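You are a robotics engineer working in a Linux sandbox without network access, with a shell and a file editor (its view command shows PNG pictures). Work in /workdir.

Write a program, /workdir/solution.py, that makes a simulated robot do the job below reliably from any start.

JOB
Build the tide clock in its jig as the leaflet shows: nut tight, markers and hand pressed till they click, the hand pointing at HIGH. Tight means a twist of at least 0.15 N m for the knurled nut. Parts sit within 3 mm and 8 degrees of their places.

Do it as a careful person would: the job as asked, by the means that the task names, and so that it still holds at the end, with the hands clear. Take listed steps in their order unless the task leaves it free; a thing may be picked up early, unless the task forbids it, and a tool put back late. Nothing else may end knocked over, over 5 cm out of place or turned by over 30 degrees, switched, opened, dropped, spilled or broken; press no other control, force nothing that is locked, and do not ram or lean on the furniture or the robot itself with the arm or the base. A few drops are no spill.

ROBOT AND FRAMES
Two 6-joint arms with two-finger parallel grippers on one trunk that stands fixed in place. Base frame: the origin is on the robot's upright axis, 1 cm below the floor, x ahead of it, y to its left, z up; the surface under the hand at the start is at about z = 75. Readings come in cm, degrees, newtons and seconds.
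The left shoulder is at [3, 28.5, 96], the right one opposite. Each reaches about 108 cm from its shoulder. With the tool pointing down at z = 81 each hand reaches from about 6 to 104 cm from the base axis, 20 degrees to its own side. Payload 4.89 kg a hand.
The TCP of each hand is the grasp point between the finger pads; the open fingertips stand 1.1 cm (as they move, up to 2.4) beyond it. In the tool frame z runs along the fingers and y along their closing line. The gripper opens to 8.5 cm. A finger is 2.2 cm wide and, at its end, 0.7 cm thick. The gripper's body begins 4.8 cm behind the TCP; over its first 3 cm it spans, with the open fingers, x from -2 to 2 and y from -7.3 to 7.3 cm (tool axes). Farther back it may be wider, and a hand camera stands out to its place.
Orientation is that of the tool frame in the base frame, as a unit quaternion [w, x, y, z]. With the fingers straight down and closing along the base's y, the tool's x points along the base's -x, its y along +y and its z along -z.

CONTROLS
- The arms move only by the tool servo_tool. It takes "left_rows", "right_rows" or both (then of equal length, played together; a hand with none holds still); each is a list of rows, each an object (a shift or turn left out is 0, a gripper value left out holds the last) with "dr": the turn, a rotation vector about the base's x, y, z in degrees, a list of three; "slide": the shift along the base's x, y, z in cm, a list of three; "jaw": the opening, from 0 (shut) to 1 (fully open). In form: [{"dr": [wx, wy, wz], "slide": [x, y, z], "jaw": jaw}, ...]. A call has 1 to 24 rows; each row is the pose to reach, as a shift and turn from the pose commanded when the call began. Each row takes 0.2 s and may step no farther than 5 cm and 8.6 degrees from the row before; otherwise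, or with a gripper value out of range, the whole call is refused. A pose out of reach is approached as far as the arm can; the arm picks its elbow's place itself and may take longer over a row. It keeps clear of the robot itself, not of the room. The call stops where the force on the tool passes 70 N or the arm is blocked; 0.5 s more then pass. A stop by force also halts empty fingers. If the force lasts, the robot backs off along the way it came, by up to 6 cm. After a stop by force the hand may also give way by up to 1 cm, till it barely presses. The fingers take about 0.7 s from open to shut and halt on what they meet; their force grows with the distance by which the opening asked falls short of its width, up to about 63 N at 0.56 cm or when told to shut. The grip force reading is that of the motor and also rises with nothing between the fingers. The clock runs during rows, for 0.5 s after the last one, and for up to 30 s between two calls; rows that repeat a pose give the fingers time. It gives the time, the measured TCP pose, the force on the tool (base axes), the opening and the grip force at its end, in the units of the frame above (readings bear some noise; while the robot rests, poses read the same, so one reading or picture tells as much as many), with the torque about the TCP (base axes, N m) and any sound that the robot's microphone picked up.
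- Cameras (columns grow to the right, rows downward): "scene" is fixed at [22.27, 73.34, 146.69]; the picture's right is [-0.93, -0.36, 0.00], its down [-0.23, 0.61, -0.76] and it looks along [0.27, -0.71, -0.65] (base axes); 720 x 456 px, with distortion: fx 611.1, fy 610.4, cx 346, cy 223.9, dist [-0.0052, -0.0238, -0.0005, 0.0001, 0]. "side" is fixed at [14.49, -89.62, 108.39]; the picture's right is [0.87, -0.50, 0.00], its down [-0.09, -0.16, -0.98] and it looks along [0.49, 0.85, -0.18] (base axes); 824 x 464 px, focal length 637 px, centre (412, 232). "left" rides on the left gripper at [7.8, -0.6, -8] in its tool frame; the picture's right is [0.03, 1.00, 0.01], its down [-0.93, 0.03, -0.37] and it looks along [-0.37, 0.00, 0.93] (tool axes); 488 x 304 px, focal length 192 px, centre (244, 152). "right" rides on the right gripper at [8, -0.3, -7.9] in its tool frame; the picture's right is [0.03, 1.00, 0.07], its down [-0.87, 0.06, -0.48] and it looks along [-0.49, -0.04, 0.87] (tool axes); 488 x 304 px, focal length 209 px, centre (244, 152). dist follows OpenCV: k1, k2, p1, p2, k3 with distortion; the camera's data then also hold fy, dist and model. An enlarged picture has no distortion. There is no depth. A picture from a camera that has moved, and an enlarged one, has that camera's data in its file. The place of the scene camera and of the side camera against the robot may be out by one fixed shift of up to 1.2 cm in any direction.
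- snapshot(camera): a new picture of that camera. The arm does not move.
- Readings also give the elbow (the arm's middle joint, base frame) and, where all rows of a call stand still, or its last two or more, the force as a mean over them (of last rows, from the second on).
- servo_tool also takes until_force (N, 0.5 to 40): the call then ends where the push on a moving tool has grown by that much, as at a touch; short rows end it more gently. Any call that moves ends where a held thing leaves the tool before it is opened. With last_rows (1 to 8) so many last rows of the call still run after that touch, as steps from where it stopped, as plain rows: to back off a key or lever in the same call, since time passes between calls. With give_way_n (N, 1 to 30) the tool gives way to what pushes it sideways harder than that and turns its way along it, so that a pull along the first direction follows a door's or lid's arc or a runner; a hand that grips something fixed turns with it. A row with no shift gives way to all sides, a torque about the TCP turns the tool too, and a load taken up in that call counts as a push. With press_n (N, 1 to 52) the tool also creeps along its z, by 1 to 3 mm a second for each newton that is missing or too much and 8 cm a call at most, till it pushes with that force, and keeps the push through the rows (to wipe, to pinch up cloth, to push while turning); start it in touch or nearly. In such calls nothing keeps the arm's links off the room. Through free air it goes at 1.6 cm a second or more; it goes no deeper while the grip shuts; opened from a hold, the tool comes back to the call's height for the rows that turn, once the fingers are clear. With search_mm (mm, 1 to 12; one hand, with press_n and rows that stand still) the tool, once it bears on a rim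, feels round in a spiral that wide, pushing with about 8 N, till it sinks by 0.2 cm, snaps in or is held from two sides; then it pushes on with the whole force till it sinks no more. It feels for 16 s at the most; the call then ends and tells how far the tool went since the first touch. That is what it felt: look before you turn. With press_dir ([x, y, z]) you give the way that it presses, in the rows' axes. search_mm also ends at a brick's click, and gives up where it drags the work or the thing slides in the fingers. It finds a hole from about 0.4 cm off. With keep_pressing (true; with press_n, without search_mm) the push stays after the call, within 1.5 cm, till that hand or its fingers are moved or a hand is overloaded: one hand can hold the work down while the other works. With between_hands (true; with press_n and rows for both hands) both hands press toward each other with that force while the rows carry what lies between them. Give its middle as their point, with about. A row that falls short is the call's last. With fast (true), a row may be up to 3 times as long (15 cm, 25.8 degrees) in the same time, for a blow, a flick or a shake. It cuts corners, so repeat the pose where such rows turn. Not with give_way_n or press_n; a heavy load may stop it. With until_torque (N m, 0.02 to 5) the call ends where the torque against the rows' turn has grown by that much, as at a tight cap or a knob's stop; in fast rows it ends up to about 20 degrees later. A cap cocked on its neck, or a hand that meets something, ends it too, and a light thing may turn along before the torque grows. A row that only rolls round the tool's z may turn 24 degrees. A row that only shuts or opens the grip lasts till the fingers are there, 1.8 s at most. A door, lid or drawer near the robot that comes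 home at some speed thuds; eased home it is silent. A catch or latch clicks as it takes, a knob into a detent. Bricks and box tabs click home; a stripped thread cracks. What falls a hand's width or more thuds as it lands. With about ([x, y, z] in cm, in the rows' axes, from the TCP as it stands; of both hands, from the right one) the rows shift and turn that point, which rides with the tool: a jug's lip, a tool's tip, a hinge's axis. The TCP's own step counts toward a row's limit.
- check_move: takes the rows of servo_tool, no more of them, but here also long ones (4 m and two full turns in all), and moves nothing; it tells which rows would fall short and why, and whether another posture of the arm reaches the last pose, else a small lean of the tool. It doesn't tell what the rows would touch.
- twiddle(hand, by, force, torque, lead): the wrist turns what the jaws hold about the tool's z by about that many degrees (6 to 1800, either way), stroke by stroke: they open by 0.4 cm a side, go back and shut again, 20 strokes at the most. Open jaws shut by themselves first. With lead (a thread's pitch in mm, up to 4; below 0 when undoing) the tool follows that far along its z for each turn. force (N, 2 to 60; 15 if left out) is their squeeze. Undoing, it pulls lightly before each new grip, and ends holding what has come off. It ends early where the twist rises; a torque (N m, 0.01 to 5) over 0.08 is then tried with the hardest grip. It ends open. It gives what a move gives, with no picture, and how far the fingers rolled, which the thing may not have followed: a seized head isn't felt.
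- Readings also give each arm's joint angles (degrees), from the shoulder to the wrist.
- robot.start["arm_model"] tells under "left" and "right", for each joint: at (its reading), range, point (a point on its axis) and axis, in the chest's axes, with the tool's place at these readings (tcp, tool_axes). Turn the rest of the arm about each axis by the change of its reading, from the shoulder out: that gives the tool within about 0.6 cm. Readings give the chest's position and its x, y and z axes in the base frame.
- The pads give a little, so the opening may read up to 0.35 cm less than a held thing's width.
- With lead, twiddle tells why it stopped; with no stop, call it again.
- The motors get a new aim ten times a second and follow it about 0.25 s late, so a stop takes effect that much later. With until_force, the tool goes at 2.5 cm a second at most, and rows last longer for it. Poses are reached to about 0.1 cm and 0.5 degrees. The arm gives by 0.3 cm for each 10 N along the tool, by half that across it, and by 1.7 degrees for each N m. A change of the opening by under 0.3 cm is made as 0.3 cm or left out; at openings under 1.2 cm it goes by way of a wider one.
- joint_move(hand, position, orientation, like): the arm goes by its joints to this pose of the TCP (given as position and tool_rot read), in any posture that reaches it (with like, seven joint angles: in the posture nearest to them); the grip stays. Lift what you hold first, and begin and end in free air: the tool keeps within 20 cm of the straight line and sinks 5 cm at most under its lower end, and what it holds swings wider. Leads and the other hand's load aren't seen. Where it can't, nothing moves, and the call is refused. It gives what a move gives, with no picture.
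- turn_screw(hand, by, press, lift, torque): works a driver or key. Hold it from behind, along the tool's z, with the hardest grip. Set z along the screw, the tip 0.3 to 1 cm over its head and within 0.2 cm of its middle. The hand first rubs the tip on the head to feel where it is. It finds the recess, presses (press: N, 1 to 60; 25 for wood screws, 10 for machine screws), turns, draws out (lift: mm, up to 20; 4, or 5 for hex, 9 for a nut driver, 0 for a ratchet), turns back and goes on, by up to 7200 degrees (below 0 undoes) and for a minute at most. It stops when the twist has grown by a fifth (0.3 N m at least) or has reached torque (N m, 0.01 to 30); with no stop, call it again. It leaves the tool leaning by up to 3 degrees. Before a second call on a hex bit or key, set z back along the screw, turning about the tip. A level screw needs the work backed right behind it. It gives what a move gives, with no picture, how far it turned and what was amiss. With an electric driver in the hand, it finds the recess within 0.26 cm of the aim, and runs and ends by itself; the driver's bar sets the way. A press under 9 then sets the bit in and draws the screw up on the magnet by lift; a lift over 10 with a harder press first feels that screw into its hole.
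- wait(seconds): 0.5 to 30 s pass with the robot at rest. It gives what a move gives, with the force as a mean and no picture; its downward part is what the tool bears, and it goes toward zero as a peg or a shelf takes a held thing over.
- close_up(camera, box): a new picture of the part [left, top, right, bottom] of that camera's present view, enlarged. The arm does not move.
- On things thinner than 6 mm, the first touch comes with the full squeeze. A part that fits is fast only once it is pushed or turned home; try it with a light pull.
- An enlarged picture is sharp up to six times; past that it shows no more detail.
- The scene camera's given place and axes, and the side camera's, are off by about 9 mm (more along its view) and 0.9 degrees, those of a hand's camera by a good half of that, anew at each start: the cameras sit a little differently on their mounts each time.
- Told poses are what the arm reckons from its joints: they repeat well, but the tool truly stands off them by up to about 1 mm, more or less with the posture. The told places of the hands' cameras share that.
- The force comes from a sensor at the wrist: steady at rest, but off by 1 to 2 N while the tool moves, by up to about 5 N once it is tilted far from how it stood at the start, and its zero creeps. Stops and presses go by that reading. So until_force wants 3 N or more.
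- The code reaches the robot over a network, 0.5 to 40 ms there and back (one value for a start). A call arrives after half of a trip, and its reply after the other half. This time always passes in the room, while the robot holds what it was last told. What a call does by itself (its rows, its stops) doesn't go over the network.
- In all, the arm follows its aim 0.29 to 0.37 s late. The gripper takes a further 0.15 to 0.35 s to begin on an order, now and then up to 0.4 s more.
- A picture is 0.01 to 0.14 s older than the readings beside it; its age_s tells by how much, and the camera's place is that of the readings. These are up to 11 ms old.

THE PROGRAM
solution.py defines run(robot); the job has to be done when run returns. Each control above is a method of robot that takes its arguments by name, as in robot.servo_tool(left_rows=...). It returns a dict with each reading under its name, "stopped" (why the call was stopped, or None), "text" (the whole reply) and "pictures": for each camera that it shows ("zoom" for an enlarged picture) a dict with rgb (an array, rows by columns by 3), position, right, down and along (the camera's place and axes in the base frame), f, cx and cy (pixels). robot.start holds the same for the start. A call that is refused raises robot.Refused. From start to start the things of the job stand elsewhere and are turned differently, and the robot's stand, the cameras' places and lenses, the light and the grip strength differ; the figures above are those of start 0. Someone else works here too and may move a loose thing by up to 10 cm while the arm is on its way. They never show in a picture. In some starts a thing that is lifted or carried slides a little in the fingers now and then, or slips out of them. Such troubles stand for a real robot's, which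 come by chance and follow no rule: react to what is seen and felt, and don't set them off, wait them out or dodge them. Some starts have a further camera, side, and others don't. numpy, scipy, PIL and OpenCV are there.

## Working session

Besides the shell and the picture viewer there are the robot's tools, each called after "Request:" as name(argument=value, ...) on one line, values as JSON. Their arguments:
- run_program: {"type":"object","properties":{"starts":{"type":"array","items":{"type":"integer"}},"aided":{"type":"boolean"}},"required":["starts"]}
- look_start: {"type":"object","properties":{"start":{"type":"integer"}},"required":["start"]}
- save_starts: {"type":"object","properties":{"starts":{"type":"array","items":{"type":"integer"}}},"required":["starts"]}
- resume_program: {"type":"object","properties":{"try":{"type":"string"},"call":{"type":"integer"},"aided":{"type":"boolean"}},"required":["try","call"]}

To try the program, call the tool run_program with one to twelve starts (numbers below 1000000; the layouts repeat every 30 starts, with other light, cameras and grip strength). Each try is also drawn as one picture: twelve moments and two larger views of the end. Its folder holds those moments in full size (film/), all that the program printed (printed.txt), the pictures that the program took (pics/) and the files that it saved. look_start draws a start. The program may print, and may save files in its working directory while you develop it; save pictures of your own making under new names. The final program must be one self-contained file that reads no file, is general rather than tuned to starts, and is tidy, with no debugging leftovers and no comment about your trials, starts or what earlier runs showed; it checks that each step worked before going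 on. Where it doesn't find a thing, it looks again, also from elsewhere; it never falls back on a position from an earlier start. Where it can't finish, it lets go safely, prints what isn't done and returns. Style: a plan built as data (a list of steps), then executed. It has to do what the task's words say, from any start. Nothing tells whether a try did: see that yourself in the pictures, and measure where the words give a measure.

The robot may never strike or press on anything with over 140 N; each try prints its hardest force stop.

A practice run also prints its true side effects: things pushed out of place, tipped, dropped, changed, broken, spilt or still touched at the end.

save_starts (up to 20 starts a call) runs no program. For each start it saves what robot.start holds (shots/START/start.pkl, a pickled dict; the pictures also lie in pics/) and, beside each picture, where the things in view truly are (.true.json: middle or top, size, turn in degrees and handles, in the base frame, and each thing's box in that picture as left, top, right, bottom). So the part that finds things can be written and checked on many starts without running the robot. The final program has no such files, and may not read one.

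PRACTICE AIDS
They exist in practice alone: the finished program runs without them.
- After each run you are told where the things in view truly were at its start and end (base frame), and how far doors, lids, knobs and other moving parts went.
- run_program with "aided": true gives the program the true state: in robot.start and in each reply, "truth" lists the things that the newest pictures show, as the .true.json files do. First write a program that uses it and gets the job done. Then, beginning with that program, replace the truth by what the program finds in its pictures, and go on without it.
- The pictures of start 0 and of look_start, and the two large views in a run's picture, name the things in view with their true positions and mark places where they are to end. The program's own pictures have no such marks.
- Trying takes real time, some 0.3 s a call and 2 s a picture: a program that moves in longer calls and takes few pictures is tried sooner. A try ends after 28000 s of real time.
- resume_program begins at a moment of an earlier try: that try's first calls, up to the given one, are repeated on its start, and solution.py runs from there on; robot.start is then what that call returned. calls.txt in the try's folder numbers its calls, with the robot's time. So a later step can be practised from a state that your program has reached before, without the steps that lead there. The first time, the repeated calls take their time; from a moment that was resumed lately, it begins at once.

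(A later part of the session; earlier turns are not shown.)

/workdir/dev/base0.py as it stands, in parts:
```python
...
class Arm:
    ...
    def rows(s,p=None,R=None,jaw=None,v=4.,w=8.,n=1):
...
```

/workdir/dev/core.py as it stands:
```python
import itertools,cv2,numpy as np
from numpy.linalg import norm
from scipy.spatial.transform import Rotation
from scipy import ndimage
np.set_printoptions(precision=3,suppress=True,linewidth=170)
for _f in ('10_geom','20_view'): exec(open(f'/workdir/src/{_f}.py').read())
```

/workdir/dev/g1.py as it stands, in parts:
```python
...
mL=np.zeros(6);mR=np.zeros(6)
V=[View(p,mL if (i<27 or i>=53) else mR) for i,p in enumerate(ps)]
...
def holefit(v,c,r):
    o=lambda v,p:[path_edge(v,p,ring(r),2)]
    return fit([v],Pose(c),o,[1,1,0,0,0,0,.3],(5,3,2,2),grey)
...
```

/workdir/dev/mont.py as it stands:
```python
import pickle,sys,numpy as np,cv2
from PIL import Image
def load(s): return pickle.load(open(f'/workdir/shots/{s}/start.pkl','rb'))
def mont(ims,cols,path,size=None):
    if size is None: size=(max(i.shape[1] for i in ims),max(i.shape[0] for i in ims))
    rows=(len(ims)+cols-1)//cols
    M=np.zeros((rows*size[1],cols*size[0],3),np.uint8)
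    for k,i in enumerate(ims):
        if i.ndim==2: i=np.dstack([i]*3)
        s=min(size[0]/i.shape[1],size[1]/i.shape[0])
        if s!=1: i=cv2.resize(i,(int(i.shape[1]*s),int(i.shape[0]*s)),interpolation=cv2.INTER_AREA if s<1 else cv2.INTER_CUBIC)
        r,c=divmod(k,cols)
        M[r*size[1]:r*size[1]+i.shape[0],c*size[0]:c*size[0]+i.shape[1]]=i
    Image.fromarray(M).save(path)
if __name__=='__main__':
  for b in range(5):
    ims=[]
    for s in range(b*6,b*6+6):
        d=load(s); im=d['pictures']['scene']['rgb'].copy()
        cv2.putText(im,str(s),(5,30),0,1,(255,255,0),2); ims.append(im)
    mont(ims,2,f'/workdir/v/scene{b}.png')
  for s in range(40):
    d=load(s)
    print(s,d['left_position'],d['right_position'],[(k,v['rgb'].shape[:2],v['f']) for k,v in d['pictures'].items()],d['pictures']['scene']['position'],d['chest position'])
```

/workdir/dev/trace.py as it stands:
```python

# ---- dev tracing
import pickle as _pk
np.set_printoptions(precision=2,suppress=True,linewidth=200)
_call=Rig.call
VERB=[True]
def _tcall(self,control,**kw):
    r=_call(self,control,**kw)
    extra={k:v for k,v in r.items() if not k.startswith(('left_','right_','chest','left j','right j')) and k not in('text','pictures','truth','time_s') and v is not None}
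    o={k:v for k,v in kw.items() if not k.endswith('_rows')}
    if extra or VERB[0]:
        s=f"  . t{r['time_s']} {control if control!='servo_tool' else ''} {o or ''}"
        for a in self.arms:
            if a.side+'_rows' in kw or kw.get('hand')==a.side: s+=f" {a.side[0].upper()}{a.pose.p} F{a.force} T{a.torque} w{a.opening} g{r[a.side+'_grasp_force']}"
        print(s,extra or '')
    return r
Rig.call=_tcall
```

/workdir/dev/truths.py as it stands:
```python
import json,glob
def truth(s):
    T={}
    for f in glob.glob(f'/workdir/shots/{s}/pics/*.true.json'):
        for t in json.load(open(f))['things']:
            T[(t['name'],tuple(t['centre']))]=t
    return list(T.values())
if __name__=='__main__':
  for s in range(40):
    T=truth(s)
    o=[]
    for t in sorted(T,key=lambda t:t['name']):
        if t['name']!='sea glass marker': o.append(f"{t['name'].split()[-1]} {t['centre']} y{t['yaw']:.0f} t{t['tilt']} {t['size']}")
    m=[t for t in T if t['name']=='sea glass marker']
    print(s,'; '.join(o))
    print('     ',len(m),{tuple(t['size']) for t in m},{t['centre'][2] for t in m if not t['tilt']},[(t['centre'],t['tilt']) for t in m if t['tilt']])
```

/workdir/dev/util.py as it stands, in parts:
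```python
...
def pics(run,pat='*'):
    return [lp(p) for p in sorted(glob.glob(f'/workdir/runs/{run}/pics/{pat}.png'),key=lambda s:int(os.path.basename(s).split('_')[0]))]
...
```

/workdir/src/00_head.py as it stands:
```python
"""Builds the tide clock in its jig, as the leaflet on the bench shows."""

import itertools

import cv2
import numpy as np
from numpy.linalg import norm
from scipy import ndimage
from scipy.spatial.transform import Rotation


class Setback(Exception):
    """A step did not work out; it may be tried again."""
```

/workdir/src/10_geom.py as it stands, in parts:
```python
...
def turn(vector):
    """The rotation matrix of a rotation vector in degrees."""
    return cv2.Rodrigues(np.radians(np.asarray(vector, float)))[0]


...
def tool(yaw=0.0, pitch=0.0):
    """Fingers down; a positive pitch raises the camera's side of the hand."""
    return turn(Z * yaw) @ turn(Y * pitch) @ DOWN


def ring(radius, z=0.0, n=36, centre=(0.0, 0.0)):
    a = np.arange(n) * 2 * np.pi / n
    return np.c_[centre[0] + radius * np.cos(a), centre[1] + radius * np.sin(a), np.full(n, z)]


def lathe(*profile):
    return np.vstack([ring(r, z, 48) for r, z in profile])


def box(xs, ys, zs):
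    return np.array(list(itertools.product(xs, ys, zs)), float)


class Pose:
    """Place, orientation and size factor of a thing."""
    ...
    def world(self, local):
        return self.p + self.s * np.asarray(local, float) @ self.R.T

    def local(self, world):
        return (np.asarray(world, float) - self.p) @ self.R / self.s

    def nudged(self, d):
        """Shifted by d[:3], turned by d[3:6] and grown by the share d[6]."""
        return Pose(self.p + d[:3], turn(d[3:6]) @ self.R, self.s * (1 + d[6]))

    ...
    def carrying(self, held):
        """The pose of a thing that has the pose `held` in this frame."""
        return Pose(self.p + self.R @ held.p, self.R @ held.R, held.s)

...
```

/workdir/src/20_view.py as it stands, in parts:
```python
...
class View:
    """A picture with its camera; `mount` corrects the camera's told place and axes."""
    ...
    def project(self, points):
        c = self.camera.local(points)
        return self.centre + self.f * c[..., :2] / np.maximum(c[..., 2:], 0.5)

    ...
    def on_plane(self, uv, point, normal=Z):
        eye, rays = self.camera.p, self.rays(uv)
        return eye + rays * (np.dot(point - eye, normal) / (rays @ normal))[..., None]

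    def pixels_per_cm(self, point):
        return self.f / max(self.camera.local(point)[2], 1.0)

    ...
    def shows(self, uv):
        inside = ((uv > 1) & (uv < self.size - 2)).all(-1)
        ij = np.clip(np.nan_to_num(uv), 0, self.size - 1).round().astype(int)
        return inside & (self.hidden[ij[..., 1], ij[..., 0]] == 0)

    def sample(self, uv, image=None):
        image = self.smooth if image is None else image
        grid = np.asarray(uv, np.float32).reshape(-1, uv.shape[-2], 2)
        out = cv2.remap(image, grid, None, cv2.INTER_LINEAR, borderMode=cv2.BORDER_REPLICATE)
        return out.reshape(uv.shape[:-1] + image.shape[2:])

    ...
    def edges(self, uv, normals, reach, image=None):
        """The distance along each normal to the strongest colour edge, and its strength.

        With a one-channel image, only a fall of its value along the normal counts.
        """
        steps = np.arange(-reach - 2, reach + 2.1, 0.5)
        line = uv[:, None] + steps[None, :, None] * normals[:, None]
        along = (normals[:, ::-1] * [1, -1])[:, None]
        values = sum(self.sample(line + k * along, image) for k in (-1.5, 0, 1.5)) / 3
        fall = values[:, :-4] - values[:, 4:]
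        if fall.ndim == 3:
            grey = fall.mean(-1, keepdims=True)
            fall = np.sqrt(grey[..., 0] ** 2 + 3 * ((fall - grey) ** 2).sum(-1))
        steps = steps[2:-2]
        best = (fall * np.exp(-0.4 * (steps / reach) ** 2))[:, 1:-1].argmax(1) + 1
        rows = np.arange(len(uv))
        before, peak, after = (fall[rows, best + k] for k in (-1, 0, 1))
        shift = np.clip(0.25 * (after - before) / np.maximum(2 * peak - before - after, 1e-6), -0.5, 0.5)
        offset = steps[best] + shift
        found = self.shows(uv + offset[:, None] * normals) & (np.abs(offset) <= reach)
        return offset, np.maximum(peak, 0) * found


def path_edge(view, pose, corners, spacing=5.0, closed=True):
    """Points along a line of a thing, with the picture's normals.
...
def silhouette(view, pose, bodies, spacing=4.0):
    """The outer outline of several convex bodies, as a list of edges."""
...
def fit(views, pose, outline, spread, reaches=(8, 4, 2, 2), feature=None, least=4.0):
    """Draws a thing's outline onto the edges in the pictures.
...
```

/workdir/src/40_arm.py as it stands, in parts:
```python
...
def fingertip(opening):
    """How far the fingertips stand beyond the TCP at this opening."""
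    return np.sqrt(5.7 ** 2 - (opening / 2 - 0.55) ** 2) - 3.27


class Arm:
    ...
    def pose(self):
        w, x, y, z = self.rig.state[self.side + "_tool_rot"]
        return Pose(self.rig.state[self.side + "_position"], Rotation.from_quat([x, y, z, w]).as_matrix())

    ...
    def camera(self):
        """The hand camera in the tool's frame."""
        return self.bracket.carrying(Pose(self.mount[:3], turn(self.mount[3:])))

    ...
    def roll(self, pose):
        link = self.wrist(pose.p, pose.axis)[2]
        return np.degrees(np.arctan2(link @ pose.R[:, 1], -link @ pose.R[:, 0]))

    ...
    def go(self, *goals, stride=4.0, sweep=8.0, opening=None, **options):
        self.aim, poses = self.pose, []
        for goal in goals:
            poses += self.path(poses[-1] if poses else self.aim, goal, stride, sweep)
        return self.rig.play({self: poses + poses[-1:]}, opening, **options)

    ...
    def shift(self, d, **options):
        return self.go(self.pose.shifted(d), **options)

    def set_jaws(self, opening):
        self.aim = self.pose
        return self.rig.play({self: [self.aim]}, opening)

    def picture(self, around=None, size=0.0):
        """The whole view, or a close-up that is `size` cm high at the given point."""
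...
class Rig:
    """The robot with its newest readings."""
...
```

View /workdir/v/m.png

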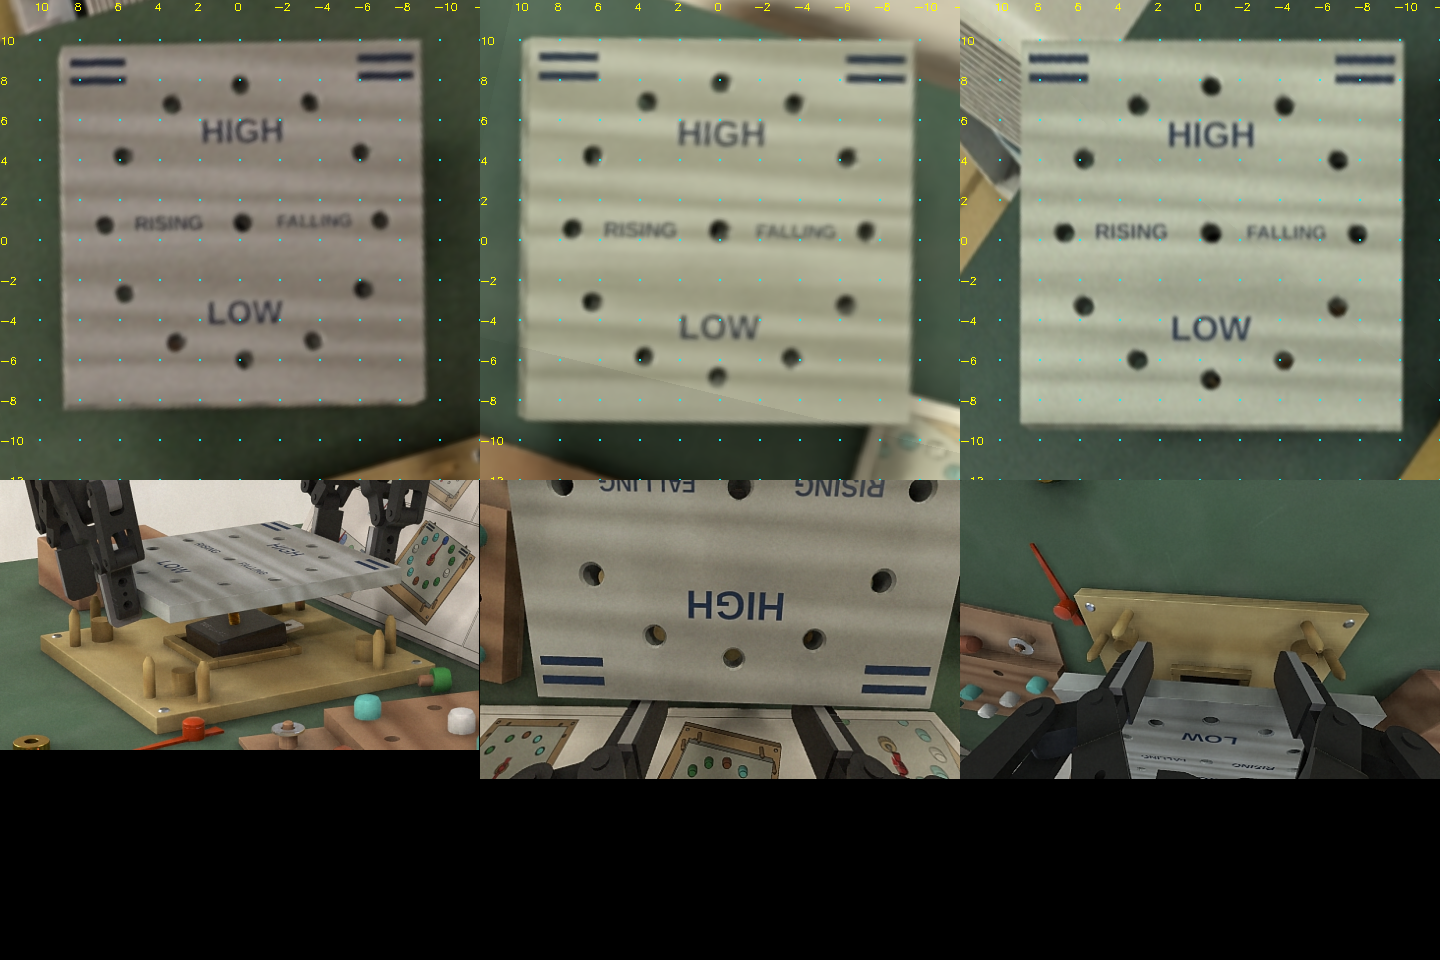

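```bash
cd /workdir; sed -n 14,26p runs/007_start0/printed.txt | cut -c1-70; python3 - <<'E'
p='/workdir/dev/trace.py';s=open(p).read()
s=s.replace("    o={k:v","    if extra.get('stopped'): extra={k:v for k,v in extra.items() if not k.startswith('stopped ')};extra['stopped']=extra['stopped'].replace('the force on the tool changed by as much as was asked','FORCE').split('; the commanded')[0]\n    o={k:v")
open(p,'w').write(s)
E
cat > dev/e5.py <<'E'
def run(robot):
    rig=Rig(robot);L,R=rig.arms;VERB[0]=False
    T=robot.start['truth'];g=lambda n:[t for t in T if n in t['name']][0]
    m=g('movement');M=Pose([*m['centre'][:2],m['foot_top_z'][0]],turn(Z*(m['yaw']+90)),m['size'][0]/5.4);c=M.world([-1.15,0,0])
    def touch(A,p,name):
        A.go(Pose([p[0],p[1],95],tool()),opening=0);A.go(Pose(p+Z*3.2,tool()));A.shift(-Z*2,stride=.1,until_force=4);print(name,A.pose.p[2]-2.37,'truth',p[2]);A.shift(Z*12)
    def look(A,p,size,pitch,dist=20):
        Rm=tool(0,pitch);A.go(Pose(p-Rm@A.camera.world([0,-.15*dist,dist]),Rm),opening=8.5);A.picture(p,size)
    touch(L,np.array([*c[:2],m['foot_top_z'][1]]),'pin top')
    look(L,c+Z*2,9,-25)
    L.go(Pose(c+Z*12,tool(M.yaw)));L.shift(-Z*9.3)
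    for w in (5.9,5.5,5.1,0): L.set_jaws(w*M.s);print('mov',m['size'],w*M.s,L.opening,rig.state['left_grasp_force'])
    L.set_jaws(8);L.shift(Z*15)
    d=g('tide dial');look(L,np.array(d['centre']),24,25,27);L.go(Pose([40,45,105],tool()))
    for n in ('nut','marker'):
        t=g(n);p=np.array([*t['centre'][:2],t['foot_top_z'][1]]);touch(R,p,n);look(R,p,5,25)
        R.go(Pose(p+Z*10,tool()),opening=3);R.shift(-Z*8.3)
        for w in (t['size'][0]-.1,t['size'][0]-.45,0): R.set_jaws(w);print(n,t['size'],w,R.opening,rig.state['right_grasp_force'])
        R.set_jaws(3);R.shift(Z*15)
E
cat src/00_head.py src/10_geom.py src/20_view.py src/40_arm.py dev/trace.py dev/e5.py > solution.py
```

```text
+x [60.03  8.   86.5 ] err mm [-0.1 -0.8  0.1] deg [-0.23  0.23  0.  ]
+x [60.06  8.   86.5 ] err mm [ 0.4 -0.4 -0.1] deg [-0.23  0.23 -0.  ]
+x [60.09  8.   86.5 ] err mm [ 0.1 -0.4 -0.1] deg [-0.23  0.23  0.  ]
+x [60.12  8.   86.5 ] err mm [-0.2 -0.4 -0.1] deg [-0.23  0.23 -0.  ]
+x [60.15  8.   86.5 ] err mm [-0.5 -0.4 -0.1] deg [-0.23  0.23  0.  ]
+x [60.18  8.   86.5 ] err mm [0.3 0.2 0.1] deg [-0.23  0.23  0.  ] [1
-x [60.15  8.   86.5 ] err mm [0.5 0.2 0.1] deg [-0.23  0.23  0.  ] [1
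-x [60.12  8.   86.5 ] err mm [ 0.  -0.2  0. ] deg [-0.23  0.23  0.  ]
-x [60.09  8.   86.5 ] err mm [ 0.3 -0.2  0. ] deg [-0.23  0.23  0.  ]
-x [60.06  8.   86.5 ] err mm [ 0.6 -0.2  0. ] deg [-0.23  0.23  0.  ]
-x [60.03  8.   86.5 ] err mm [ 0.9 -0.2  0. ] deg [-0.23  0.23  0.  ]
-x [60.   8.  86.5] err mm [ 0.  -0.6  0.1] deg [-0.23  0.23  0.  ] [2
-x [59.97  8.   86.5 ] err mm [ 0.4 -0.6  0.1] deg [-0.23  0.23  0.  ]
```

Request:
run_program(starts=[0,1], aided=true)

```text
start 0: the program ran to its end; ended at 69 s after 45 calls; force stops 0; side effects: none; picture: runs/008_start0/film.png
truly, at the start (base frame, cm): clock movement middle [39.4, 19.2, 77.3], turned 13.0 degrees; tide dial middle [58.3, 31.4, 79.7], turned -14.0 degrees; dial washer middle [55.5, -9.3, 76.4], turned -176.0 degrees; sea glass marker middle [58.5, -22.4, 76.7], turned -84.0 degrees; sea glass marker middle [51.9, -21.8, 76.2], turned 117.0 degrees; sea glass marker middle [64.5, -29.4, 75.8], turned -3.0 degrees; sea glass marker middle [64.3, -14.8, 76.7], turned -51.0 degrees; sea glass marker middle [68.7, -15.6, 76.7], turned -166.0 degrees; sea glass marker middle [69.1, -4.2, 75.8], turned 69.0 degrees; sea glass marker middle [56.2, -15.4, 76.2], turned 2.0 degrees; sea glass marker middle [67.2, -24.0, 76.7], turned -150.0 degrees; sea glass marker middle [69.4, -11.4, 76.7], turned 20.0 degrees; sea glass marker middle [68.0, -19.8, 76.7], turned -25.0 degrees; sea glass marker middle [60.7, -9.9, 76.7], turned -138.0 degrees; sea glass marker middle [63.6, -19.0, 76.7], turned 121.0 degrees; knurled nut middle [41.9, -2.0, 75.4], turned 170.0 degrees
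truly, at the end (base frame, cm): clock movement middle [39.4, 19.2, 77.3], turned 13.0 degrees; tide dial middle [58.3, 31.4, 79.7], turned -14.0 degrees; dial washer middle [55.5, -9.3, 76.4], turned -176.0 degrees; sea glass marker middle [58.5, -22.5, 76.7], turned -84.0 degrees; sea glass marker middle [51.6, -20.9, 76.2], turned 112.0 degrees; sea glass marker middle [64.5, -29.4, 75.8], turned -3.0 degrees; sea glass marker middle [64.3, -14.8, 76.7], turned -51.0 degrees; sea glass marker middle [68.7, -15.6, 76.7], turned -166.0 degrees; sea glass marker middle [69.1, -4.2, 75.8], turned 69.0 degrees; sea glass marker middle [56.7, -15.3, 76.2], turned 3.0 degrees; sea glass marker middle [67.2, -24.0, 76.7], turned -150.0 degrees; sea glass marker middle [69.4, -11.4, 76.7], turned 20.0 degrees; sea glass marker middle [68.0, -19.8, 76.7], turned -25.0 degrees; sea glass marker middle [60.7, -9.9, 76.7], turned -138.0 degrees; sea glass marker middle [63.6, -19.0, 76.7], turned 121.0 degrees; knurled nut middle [41.9, -2.0, 75.4], turned 170.0 degrees
  . t7.1  {'until_force': 4} L[39.61 18.11 82.06] F[-0.2  0.   0.2] T[-0.01 -0.03  0.  ] w0.0 g52.6 {'stopped': 'stopped in row 12 (left hand): FORCE'}
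pin top 79.69 truth 79.7
mov [5.4, 7.7, 4.7] 5.9 5.93 0.0
mov [5.4, 7.7, 4.7] 5.5 5.54 0.0
mov [5.4, 7.7, 4.7] 5.1 5.42 25.6
mov [5.4, 7.7, 4.7] 0.0 5.38 60.8
  . t36.7  {'until_force': 4} R[41.92 -2.01 78.24] F[-0.1 -0.5  0.6] T[ 0.08 -0.03  0.01] w0.0 g48.1 {'stopped': 'stopped in row 10 (right hand): FORCE'}
nut 75.86999999999999 truth 75.8
nut [2.1, 2.1, 0.9] 2.0 2.11 2.4
nut [2.1, 2.1, 0.9] 1.6500000000000001 2.11 34.5
nut [2.1, 2.1, 0.9] 0 2.11 60.6
  . t56.3  {'until_force': 4} R[ 58.51 -22.41  80.22] F[-1.2 -0.8  0.4] T[ 0.11 -0.15 -0.01] w0.0 g51.4 {'stopped': 'stopped in row 11 (right hand): FORCE'}
marker 77.85 truth 77.8
marker [1.6, 1.6, 2.3] 1.5 1.64 5.6
marker [1.6, 1.6, 2.3] 1.1500000000000001 1.64 34.5
marker [1.6, 1.6, 2.3] 0 1.64 62.4

start 1: the program ran to its end; ended at 75 s after 47 calls; force stops 0; side effects: none; picture: runs/008_start1/film.png
truly, at the start (base frame, cm): clock movement middle [43.2, 17.7, 77.5], turned 84.0 degrees; tide dial middle [64.6, 22.9, 79.9], turned 15.0 degrees; dial washer middle [47.6, -17.5, 76.5], turned -27.0 degrees; sea glass marker middle [58.2, -18.5, 76.8], turned 119.0 degrees; sea glass marker middle [53.3, -17.8, 76.8], turned -180.0 degrees; sea glass marker middle [73.5, -36.8, 75.8], turned 80.0 degrees; sea glass marker middle [56.9, -40.6, 75.8], turned -168.0 degrees; sea glass marker middle [71.0, -25.7, 75.8], turned -71.0 degrees; sea glass marker middle [56.9, -27.8, 76.8], turned 133.0 degrees; sea glass marker middle [62.5, -23.8, 76.8], turned 156.0 degrees; sea glass marker middle [57.6, -23.1, 76.8], turned 77.0 degrees; sea glass marker middle [73.3, -9.3, 75.8], turned -31.0 degrees; sea glass marker middle [52.7, -22.5, 76.8], turned -9.0 degrees; sea glass marker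 middle [52.0, -27.1, 76.8], turned -129.0 degrees; sea glass marker middle [83.4, -30.7, 75.8], turned 43.0 degrees; knurled nut middle [47.3, -21.2, 75.8], turned -8.0 degrees
truly, at the end (base frame, cm): clock movement middle [43.1, 17.7, 77.5], turned 84.0 degrees; tide dial middle [64.6, 22.9, 79.9], turned 15.0 degrees; dial washer middle [47.6, -17.3, 76.5], turned -23.0 degrees; sea glass marker middle [58.2, -18.4, 76.8], turned 119.0 degrees; sea glass marker middle [53.4, -17.8, 76.8], turned -180.0 degrees; sea glass marker middle [73.5, -36.8, 75.8], turned 80.0 degrees; sea glass marker middle [56.9, -40.6, 75.8], turned -168.0 degrees; sea glass marker middle [71.0, -25.7, 75.8], turned -71.0 degrees; sea glass marker middle [56.9, -27.8, 76.8], turned 133.0 degrees; sea glass marker middle [62.5, -23.8, 76.8], turned 156.0 degrees; sea glass marker middle [57.6, -23.1, 76.8], turned 77.0 degrees; sea glass marker middle [73.3, -9.3, 75.8], turned -31.0 degrees; sea glass marker middle [52.7, -22.4, 76.8], turned -9.0 degrees; sea glass marker middle [52.0, -27.1, 76.8], turned -129.0 degrees; sea glass marker middle [83.4, -30.7, 75.8], turned 43.0 degrees; knurled nut middle [47.3, -21.2, 75.8], turned -7.0 degrees
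  . t6.3  {'until_force': 4} L[44.49 17.53 82.5 ] F[0.3 0.2 0.3] T[-0.04  0.05  0.  ] w0.0 g33.3 {'stopped': 'stopped in row 11 (left hand): FORCE'}
pin top 80.13 truth 80.1
mov [6.0, 8.6, 5.2] 6.555555555555555 6.52 0.1
mov [6.0, 8.6, 5.2] 6.11111111111111 6.12 0.1
mov [6.0, 8.6, 5.2] 5.666666666666665 5.99 20.9
mov [6.0, 8.6, 5.2] 0.0 5.99 41.0
  . t42.8  {'until_force': 4} R[ 47.32 -21.2   78.71] F[-0.3  0.4  1.8] T[-0.06  0.08  0.  ] w0.0 g32.0 {'stopped': 'stopped in row 12 (right hand): FORCE'}
nut 76.33999999999999 truth 76.3
nut [2.3, 2.3, 1.0] 2.1999999999999997 2.32 16.0
nut [2.3, 2.3, 1.0] 1.8499999999999999 2.32 20.3
nut [2.3, 2.3, 1.0] 0 2.32 41.0
  . t62.0  {'until_force': 4} R[ 58.17 -18.5   80.43] F[ 0.1 -0.2  1.6] T[0.02 0.   0.01] w0.0 g33.2 {'stopped': 'stopped in row 12 (right hand): FORCE'}
marker 78.06 truth 78.1
marker [1.8, 1.8, 2.5] 1.7 1.76 0.2
marker [1.8, 1.8, 2.5] 1.35 1.76 16.8
marker [1.8, 1.8, 2.5] 0 1.76 43.3
```

```bash
cd /workdir/dev; cat > g6.py <<'E'
from g1 import *
from scipy.optimize import least_squares
a,b=pickle.load(open('/workdir/dev/m004.pkl','rb'));mL[:]=a;mR[:]=b
D=Pose([58.265,31.431,80.25],turn(Z*76.5));J=Pose([59.84,8.06,76.09],turn(Z*1.71))
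P0=np.vstack([D.world(np.vstack([ring(6.98,0,12),[0,0,0]])),J.world(box((-9.92,9.92),(-9.92,9.92),(0,)))])
obs=[]
for k,v in enumerate(V[:24]):
    for i,p in enumerate(P0):
        u=v.project(p)
        if (u>12).all() and (u<v.size-12).all():
            q,sh=holefit(v,p,.44) if i<13 else fit([v],Pose(p),lambda v,p:[path_edge(v,p,ring(.39),2)],[1,1,0,0,0,0,.1],(6,4,2,2))
            if sh>.8: obs.append((k,i,*v.project(q.p)))
obs=np.array(obs);print(len(obs))
def res(x,free):
    m=x[:6];P=P0+x[10:].reshape(-1,3);e=x[6:10]*free;r=[]
    for k in np.unique(obs[:,0]).astype(int):
        o=obs[obs[:,0]==k];v=V[k]
        c=v.told.carrying(Pose(m[:3],turn(m[3:]))).local(P[o[:,1].astype(int)]);n=c[:,:2]/c[:,2:]
        n=n*(1+e[0]+e[3]*(n**2).sum(1,keepdims=True))+e[1:3]
        r.append((v.centre+v.f*n-o[:,2:]).ravel())
    return np.r_[np.concatenate(r),x*.01]
for free in([0,0,0,0],[1,0,0,0],[1,1,1,0],[1,1,1,1]):
    s=least_squares(res,np.zeros(10+P0.size),args=(np.array(free),),loss='soft_l1');x=s.x;P=P0+x[10:].reshape(-1,3)
    print(free,'cost %.1f'%s.cost,x[:10],'R',norm(P[:12]-P[12],axis=1).mean().round(3),P[12],'jig',P[13:].mean(0),norm(P[13]-P[14]).round(2),norm(P[13]-P[15]).round(2))
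E
python3 g6.py
```

```text
117
[0, 0, 0, 0] cost 12.0 [ 0.143 -0.348  2.026  0.263 -0.436  0.194  0.     0.    -0.    -0.   ] R 6.495 [58.268 31.426 80.257] jig [59.776  8.052 76.1  ] 18.53 18.49
[1, 0, 0, 0] cost 12.0 [ 0.143 -0.348  2.017  0.262 -0.437  0.194  0.    -0.     0.     0.   ] R 6.495 [58.268 31.426 80.257] jig [59.776  8.052 76.1  ] 18.53 18.49
[1, 1, 1, 0] cost 12.0 [ 0.139 -0.353  2.042  0.25  -0.484  0.184  0.001 -0.001  0.     0.   ] R 6.487 [58.268 31.427 80.257] jig [59.775  8.049 76.099] 18.51 18.48
[1, 1, 1, 1] cost 12.0 [ 0.139 -0.351  2.023  0.335 -0.484  0.185  0.001 -0.001 -0.001  0.003] R 6.486 [58.268 31.427 80.257] jig [59.775  8.049 76.101] 18.5 18.47
```

```bash
cd /workdir
cat > src/15_shapes.py <<'E'
# ---------------------------------------------------------------- the kit's shapes
# In cm at size factor 1. The x axis points to HIGH, the z axis up.

DIAL_HALF, DIAL_THICK, DIAL_RING, HOLE = 9.0, 1.2, 6.9, 0.445      # from the middle of its face
HOURS = ring(DIAL_RING, 0.0, 12) * [1, -1, 1]                       # clockwise from HIGH
DIAL_HOLES = np.vstack([HOURS, np.zeros(3)])
DIAL_BODY = box((-DIAL_HALF, DIAL_HALF), (-DIAL_HALF, DIAL_HALF), (-DIAL_THICK, 0))

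JIG_HALF, JIG_THICK = 10.84, 1.15                                   # from the middle of its board's top
POCKET_INNER, POCKET_OUTER, POCKET_HEIGHT, POCKET_GAP = 2.9, 3.79, 0.57, 1.1
JIG_BOARD = box((-JIG_HALF, JIG_HALF), (-JIG_HALF, JIG_HALF), (-JIG_THICK, 0))
JIG_SCREWS = box((-9.81, 9.81), (-9.81, 9.81), (0,))
JIG_POSTS = box((-7.2, 7.2), (-7.2, 7.2), (0,))
JIG_PINS = np.vstack([box((-9.5, 9.5), (-6.83, 6.83), (0,)), box((-6.83, 6.83), (-9.5, 9.5), (0,))])
PIN_HEIGHT = 2.88

RACK_DEEP, RACK_WIDE, RACK_THICK = 6.8, 8.8, 1.6                    # from the middle of its block's top
TRAY_END, TRAY_TOP = -12.5, -1.2
RACK_HOLES = box((-4.6, 0, 4.6), (-6.6, -2.2, 2.2, 6.6), (0,))
WASHER_POST = np.array([-10.0, 6.2, -0.2])

CASE_HALF, CASE_HEIGHT, THREAD_TOP, SPINDLE_TOP = 2.8, 1.6, 3.9, 4.87  # from the middle of its foot
CASE = box((-CASE_HALF, CASE_HALF), (-CASE_HALF, CASE_HALF), (0, CASE_HEIGHT))
HANGER = box((CASE_HALF, 5.2), (-0.9, 0.9), (0.2, 0.35))
THREAD = lathe((0.4, CASE_HEIGHT), (0.4, THREAD_TOP - 0.17), (0.28, THREAD_TOP))
SPINDLE = lathe((0.2, THREAD_TOP), (0.2, SPINDLE_TOP - 0.06), (0.14, SPINDLE_TOP))

WASHER_RADIUS, WASHER_THICK = 1.01, 0.18
WASHER = lathe((WASHER_RADIUS, 0), (WASHER_RADIUS, WASHER_THICK))
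NUT_RADIUS, NUT_THICK = 1.07, 0.88
NUT = lathe((NUT_RADIUS - 0.05, 0), (NUT_RADIUS, 0.07), (NUT_RADIUS, NUT_THICK - 0.07), (NUT_RADIUS - 0.05, NUT_THICK))

HEAD_RADIUS, HEAD_HEIGHT, STEM_RADIUS, STEM_LENGTH = 0.85, 1.4, 0.4, 0.95  # from under its head
HEAD = lathe((HEAD_RADIUS, 0), (HEAD_RADIUS, 0.87), (0.7, 1.24), (0.31, HEAD_HEIGHT))
STEM = lathe((STEM_RADIUS, 0), (STEM_RADIUS, 0.09 - STEM_LENGTH), (0.31, -STEM_LENGTH))

HUB_RADIUS, HUB_HEIGHT = 0.7, 1.37                                  # from the middle of its hub's foot
HUB = lathe((HUB_RADIUS, 0), (HUB_RADIUS, 1.12), (0.41, 1.3), (0.05, HUB_HEIGHT))
POINTER = np.vstack([box((0.5,), (-0.38, 0.38), (0, 0.2)), box((5.3,), (-0.12, 0.12), (0, 0.2))])
TAIL = np.vstack([box((-0.5,), (-0.34, 0.34), (0, 0.2)), box((-1.8,), (-0.48, 0.48), (0, 0.2))])

BODIES = {"movement": [CASE, HANGER, THREAD, SPINDLE], "dial": [DIAL_BODY], "washer": [WASHER],
          "nut": [NUT], "marker": [HEAD, STEM], "hand": [HUB, POINTER, TAIL]}


E
cat >> src/20_view.py <<'E'
def snap(view, pose, outline, reach, feature=None):
    """Slides a thing level, by up to `reach` cm, to where its outline meets the most edges."""
    local, normals = (np.vstack(part) for part in zip(*outline(view, pose)))
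    uv = view.project(pose.world(local))
    keep = np.flatnonzero(view.shows(uv))
    if len(keep) < 8:
        return pose, 0.0
    keep = keep[::1 + len(keep) // 160]
    image = feature(view) if feature else view.smooth
    best, pixels = np.zeros(2), reach * view.pixels_per_cm(pose.p)
    stride = max(1.0, pixels / 20)
    for span, step in ((pixels, stride), (stride, 0.75)):
        steps = np.arange(-(span // step), span // step + 1) * step
        shifts = best + box(steps, steps, (0,))[:, :2]
        at, across = uv[keep] + shifts[:, None], normals[keep] * max(1.0, 0.7 * step)
        score = np.sqrt(np.clip(contrast(view.sample(at - across, image) - view.sample(at + across, image)),
                                0, 60)).mean(1)
        best = shifts[score.argmax()]
    return Pose(view.on_plane(view.project(pose.p) + best, pose.p), pose.R, pose.s), score.max()


def contrast(fall):
    """The strength of colour differences; one-channel differences keep their sign."""
    if fall.ndim < 3:
        return fall
    grey = fall.mean(-1, keepdims=True)
    return np.sqrt(grey[..., 0] ** 2 + 3 * ((fall - grey) ** 2).sum(-1))


def darkness(view):
    return -view.smooth.mean(-1)


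def tint(rgb):
    """The logarithms of red and of blue over green."""
    logs = np.log(np.asarray(rgb, np.float32) + 4.0)
    return logs[..., [0, 2]] - logs[..., [1]]


def square(half, z=0.0):
    return np.array([[-half, -half, z], [half, -half, z], [half, half, z], [-half, half, z]])


E
python3 - <<'E'
p='/workdir/src/20_view.py';s=open(p).read()
s=s.replace('''        fall = values[:, :-4] - values[:, 4:]
        if fall.ndim == 3:
            grey = fall.mean(-1, keepdims=True)
            fall = np.sqrt(grey[..., 0] ** 2 + 3 * ((fall - grey) ** 2).sum(-1))
''','''        fall = contrast(values[:, :-4] - values[:, 4:])
''')
open(p,'w').write(s)
E
cat > src/30_find.py <<'E'
# ---------------------------------------------------------------- finding the large things

BENCH_X, BENCH_Y = (15.0, 108.0), (-66.0, 66.0)


def dial_outline(view, pose, holes=DIAL_HOLES):
    return [path_edge(view, pose, ring(HOLE, 0.0, 24, hole), 3.0) for hole in holes]


def jig_outline(view, pose):
    edges = silhouette(view, pose, [JIG_BOARD], 5.0)
    edges += [path_edge(view, pose, ring(0.385, 0.0, 24, screw), 3.0) for screw in JIG_SCREWS]
    for half in (POCKET_INNER, POCKET_OUTER):
        wall = np.vstack([[half, POCKET_GAP, POCKET_HEIGHT], np.roll(square(half, POCKET_HEIGHT), 2, 0),
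                          [half, -POCKET_GAP, POCKET_HEIGHT]])
        edges.append(path_edge(view, pose, wall, 5.0, closed=False))
    return edges


def rack_outline(view, pose):
    block = square(1.0) * [RACK_DEEP, RACK_WIDE, 0]
    tray = [[x, y, TRAY_TOP] for x, y in ((-RACK_DEEP - 1, RACK_WIDE), (TRAY_END, RACK_WIDE),
                                          (TRAY_END, -RACK_WIDE), (-RACK_DEEP - 1, -RACK_WIDE))]
    return [path_edge(view, pose, block), path_edge(view, pose, tray, closed=False)]


def dark_spots(view, z):
    """The places of round dark spots of a hole's size on a level at this height."""
    xs, ys = np.arange(*BENCH_X, 0.12), np.arange(*BENCH_Y, 0.12)
    image, valid = view.flat(Pose(Z * z), xs, ys)
    grey = image.mean(-1)
    around = cv2.morphologyEx(grey, cv2.MORPH_CLOSE, cv2.getStructuringElement(cv2.MORPH_ELLIPSE, (15, 15)))
    _, _, stats, centres = cv2.connectedComponentsWithStats(((grey < 0.68 * around) & valid).astype(np.uint8))
    wide, high, area = stats[:, 2], stats[:, 3], stats[:, 4]
    ok = (area > 10) & (area < 100) & (area > 0.55 * wide * high) & (np.abs(np.log(wide / high)) < 0.6)
    return np.c_[xs[0] + 0.12 * centres[ok, 1], ys[0] + 0.12 * centres[ok, 0], np.full(ok.sum(), z)]


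def spot_dial(views, z):
    """The dial's rough pose from its ring of holes, but for its turn by whole hours."""
    spots = np.vstack([dark_spots(view, z) for view in views])
    flat = spots[:, 0] + 1j * spots[:, 1]
    hours = np.exp(1j * np.arange(12) * np.pi / 6)
    most, found = 6.5, None
    for centre in flat:
        near = flat[np.abs(np.abs(flat - centre) / DIAL_RING - 1) < 0.2] - centre
        for arm in near:
            score = np.exp(-(np.abs(arm * hours[:, None] - near).min(1) / 0.5) ** 2).sum()
            if score > most:
                most = score
                found = Pose([centre.real, centre.imag, z], turn(Z * np.angle(arm, True)), abs(arm) / DIAL_RING)
    return found


def seen_colours(views, points):
    """The colour of each point, relative to the points' median brightness in the same picture."""
    total, count = np.zeros((len(points), 3)), np.zeros(len(points))
    for view in views:
        uv = view.project(points)
        shown = view.shows(uv)
        if shown.sum() > 0.1 * len(points):
            colours = view.sample(uv)[shown]
            total[shown] += colours / np.median(colours)
            count[shown] += 1
    return np.where(count[:, None] > 0, total / np.maximum(count, 1)[:, None], np.nan)


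def orient_dial(views, dial):
    """Turns the dial by whole hours till its corners and the bars printed beside HIGH agree."""
    across = np.r_[np.linspace(5.9, 8.0, 8), -np.linspace(5.9, 8.0, 8)]
    bars, blank = box((7.2, 8.1), across, (0,)), box((6.3, -6.3, -7.2, -8.1), across, (0,))
    trials = [Pose(dial.p, dial.R @ turn(Z * 30 * k), dial.s) for k in range(12)]
    points = np.vstack([trial.world(np.vstack([bars, blank])) for trial in trials] + [dial.world(ring(2.5, 0, 1500))])
    red = seen_colours(views, points)[:-1500, 0].reshape(12, -1)
    dark = np.nan_to_num(np.clip(np.abs(np.log(red + 1e-3)) / 0.4, 0, 1), nan=0.5)
    scores = dark[:, :len(bars)].mean(1) - 2 * dark[:, len(bars):].mean(1)
    return trials[scores.argmax()], scores.max()


def best_rectangles(inside, outside, cell, halves, yaws, count=3):
    """The best (score, row, column, yaw) of rectangles that hold `inside` and are ringed by `outside`."""
    n = int((np.hypot(*halves) + 2.5) / cell)
    grid = np.stack(np.mgrid[-n:n + 1, -n:n + 1], -1) * cell
    scores = []
    for yaw in yaws:
        beyond = (np.abs(grid @ turn(Z * yaw)[:2, :2]) - halves).max(-1)
        core = (beyond < 0) * (1.0 + 3.0 * (beyond > -1.5))
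        rim = 1.0 * ((beyond > 0) & (beyond < 1.5))
        scores.append(sum(cv2.filter2D(image.astype(np.float32), -1, kernel / kernel.sum(),
                                       borderType=cv2.BORDER_CONSTANT)
                          for image, kernel in ((inside, core), (outside, rim))))
    top, which = np.max(scores, 0), np.argmax(scores, 0)
    found = []
    for _ in range(count):
        i, j = np.unravel_index(top.argmax(), top.shape)
        found.append((top[i, j], i, j, yaws[which[i, j]]))
        cv2.circle(top, (int(j), int(i)), int(min(halves) / cell), -9.0, -1)
    return found


def bench_tint(image, valid):
    """The tint of the green bench top: the commonest greenish one."""
    tints = tint(image[valid])
    counts, reds, blues = np.histogram2d(tints[:, 0], tints[:, 1], 40, [[-0.9, -0.08], [-0.7, 0.15]])
    i, j = np.unravel_index(ndimage.gaussian_filter(counts, 1.5, mode="constant").argmax(), counts.shape)
    return np.array([reds[i:i + 2].mean(), blues[j:j + 2].mean()])


def spot_boards(view, z, halves):
    """Rough poses of wooden boards of this size on the bench, the likeliest first."""
    cell = 0.3
    xs, ys = np.arange(*BENCH_X, cell), np.arange(*BENCH_Y, cell)
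    image, valid = view.flat(Pose(Z * z), xs, ys)
    off = tint(image) - bench_tint(image, valid)
    wood = np.clip((off[..., 0] - off[..., 1] - 0.3) / 0.15, 0, 1) * (off[..., 0] < 1.0) * valid
    green = np.clip((0.26 - norm(off, axis=-1)) / 0.1, 0, 1) * valid
    yaws = np.arange(0, 90 if halves[0] == halves[1] else 180, 3)
    return [Pose([xs[i], ys[j], z], turn(Z * yaw))
            for score, i, j, yaw in best_rectangles(wood - green, 0.5 * (green - wood), cell, np.array(halves), yaws)
            if score > 0.6]


def solve_mount(sightings, dial):
    """Corrects a hand camera's mount, in place, from its views of the dial; returns the dial's pose.

    Each sighting is a view with the holes it shows and their pixels. Every view may
    be off by a small shift of its own, as the arm's reckoning is.
    """
    mount = sightings[0][0].mount

    def misses(x):
        mount[:] = x[:6]
        pose = dial.nudged(x[6:13])
        return np.concatenate([(view.project(pose.world(holes) + shift) - uv).ravel()
                               for (view, holes, uv), shift in zip(sightings, x[13:].reshape(-1, 3))])

    spread = np.r_[0.5, 0.5, 1.2, 0.5, 0.5, 0.5, 3, 3, 3, 0.1, 0.1, 5, 0.1, np.full(3 * len(sightings), 0.04)]
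    start = np.r_[mount, np.zeros(len(spread) - 6)]
    x = least_squares(lambda x: np.r_[misses(x) / 0.4, x / spread], start, x_scale=spread).x
    misses(x)
    return dial.nudged(x[6:13]), np.abs(x[13:]).max()


E
sed -i 's/^from scipy.spatial.transform/from scipy.optimize import least_squares\nfrom scipy.spatial.transform/' src/00_head.py
cat > dev/core.py <<'E'
import glob as _g
for _f in sorted(_g.glob('/workdir/src/*.py')): exec(compile(open(_f).read(),_f,'exec'))
np.set_printoptions(precision=3,suppress=True,linewidth=170)
def top(views,F,xr,yr,res,grid=1,gain=1.3):
    xs=np.arange(xr[1],xr[0],-res);ys=np.arange(yr[1],yr[0],-res)
    M=np.zeros((len(xs),len(ys),3),np.float32)
    for v in views:
        im,ok=v.flat(F,xs,ys);M[ok]=im[ok]
    M=np.clip(M*gain,0,255).astype(np.uint8)
    if grid:
      for x in np.arange(np.ceil(xr[0]/grid)*grid,xr[1],grid):
        r=int(round((xr[1]-x)/res))
        cv2.putText(M,f'{x:g}',(0,r+4),0,.35,(255,0,255),1)
        for y in np.arange(np.ceil(yr[0]/grid)*grid,yr[1],grid):
            c=int(round((yr[1]-y)/res));M[max(r-1,0):r+1,max(c-1,0):c+1]=(255,0,255)
            cv2.putText(M,f'{y:g}',(c-6,10),0,.35,(255,0,255),1)
    return M
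E
cat > dev/t1.py <<'E'
from util import *
from core import *
from truths import truth
ims=[]
for s in (0,1,2):
    t=[x for x in truth(s) if x['name']=='tide dial'][0]
    V=[View(p) for p in pics(f'005_start{s}','*zoom')]
    D=spot_dial(V[1:5],80.);D,sc=orient_dial(V[1:5],D)
    print(s,D.p,D.yaw,D.s*18,sc,t['centre'],t['yaw']+90,t['size'][0])
    Js=spot_boards(V[0],76,[JIG_HALF*D.s]*2);print([(j.p,j.yaw) for j in Js])
    J=Js[0];J=Pose(J.p-Z,turn(Z*((J.yaw+45)%90-45)))
    ims.append(top([V[5],V[0]],J,(-30,45),(-65,50),.15,10,1))
mont(ims,2,'/workdir/v/m.png')
E
cd dev; python3 t1.py
```

```text
0 [58.736 32.332 80.   ] 76.84030832612369 18.016743697864733 0.37573708457332655 [58.3, 31.4, 79.7] 76.0 17.4
[(array([60.6,  8.4, 76. ]), np.float64(3.0000000000000004)), (array([ 25.8, -36. ,  76. ]), np.float64(3.0000000000000004))]
1 [64.665 23.413 80.   ] 104.3969324466275 19.305131788177786 0.1658536351508716 [64.6, 22.9, 79.9] 105.0 19.3
[(array([60.3, -1.8, 76. ]), np.float64(87.0)), (array([ 54.9, -22.2,  76. ]), np.float64(78.0))]
2 [48.908 38.254 80.   ] 39.71327116570385 18.828173731814296 0.62653651698344 [48.5, 38.8, 78.5] 40.0 19.1
[(array([48.9, 13.2, 76. ]), np.float64(6.000000000000001)), (array([50.1,  2.1, 76. ]), np.float64(6.000000000000001)), (array([ 49.8, -12.3,  76. ]), np.float64(87.0))]
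```

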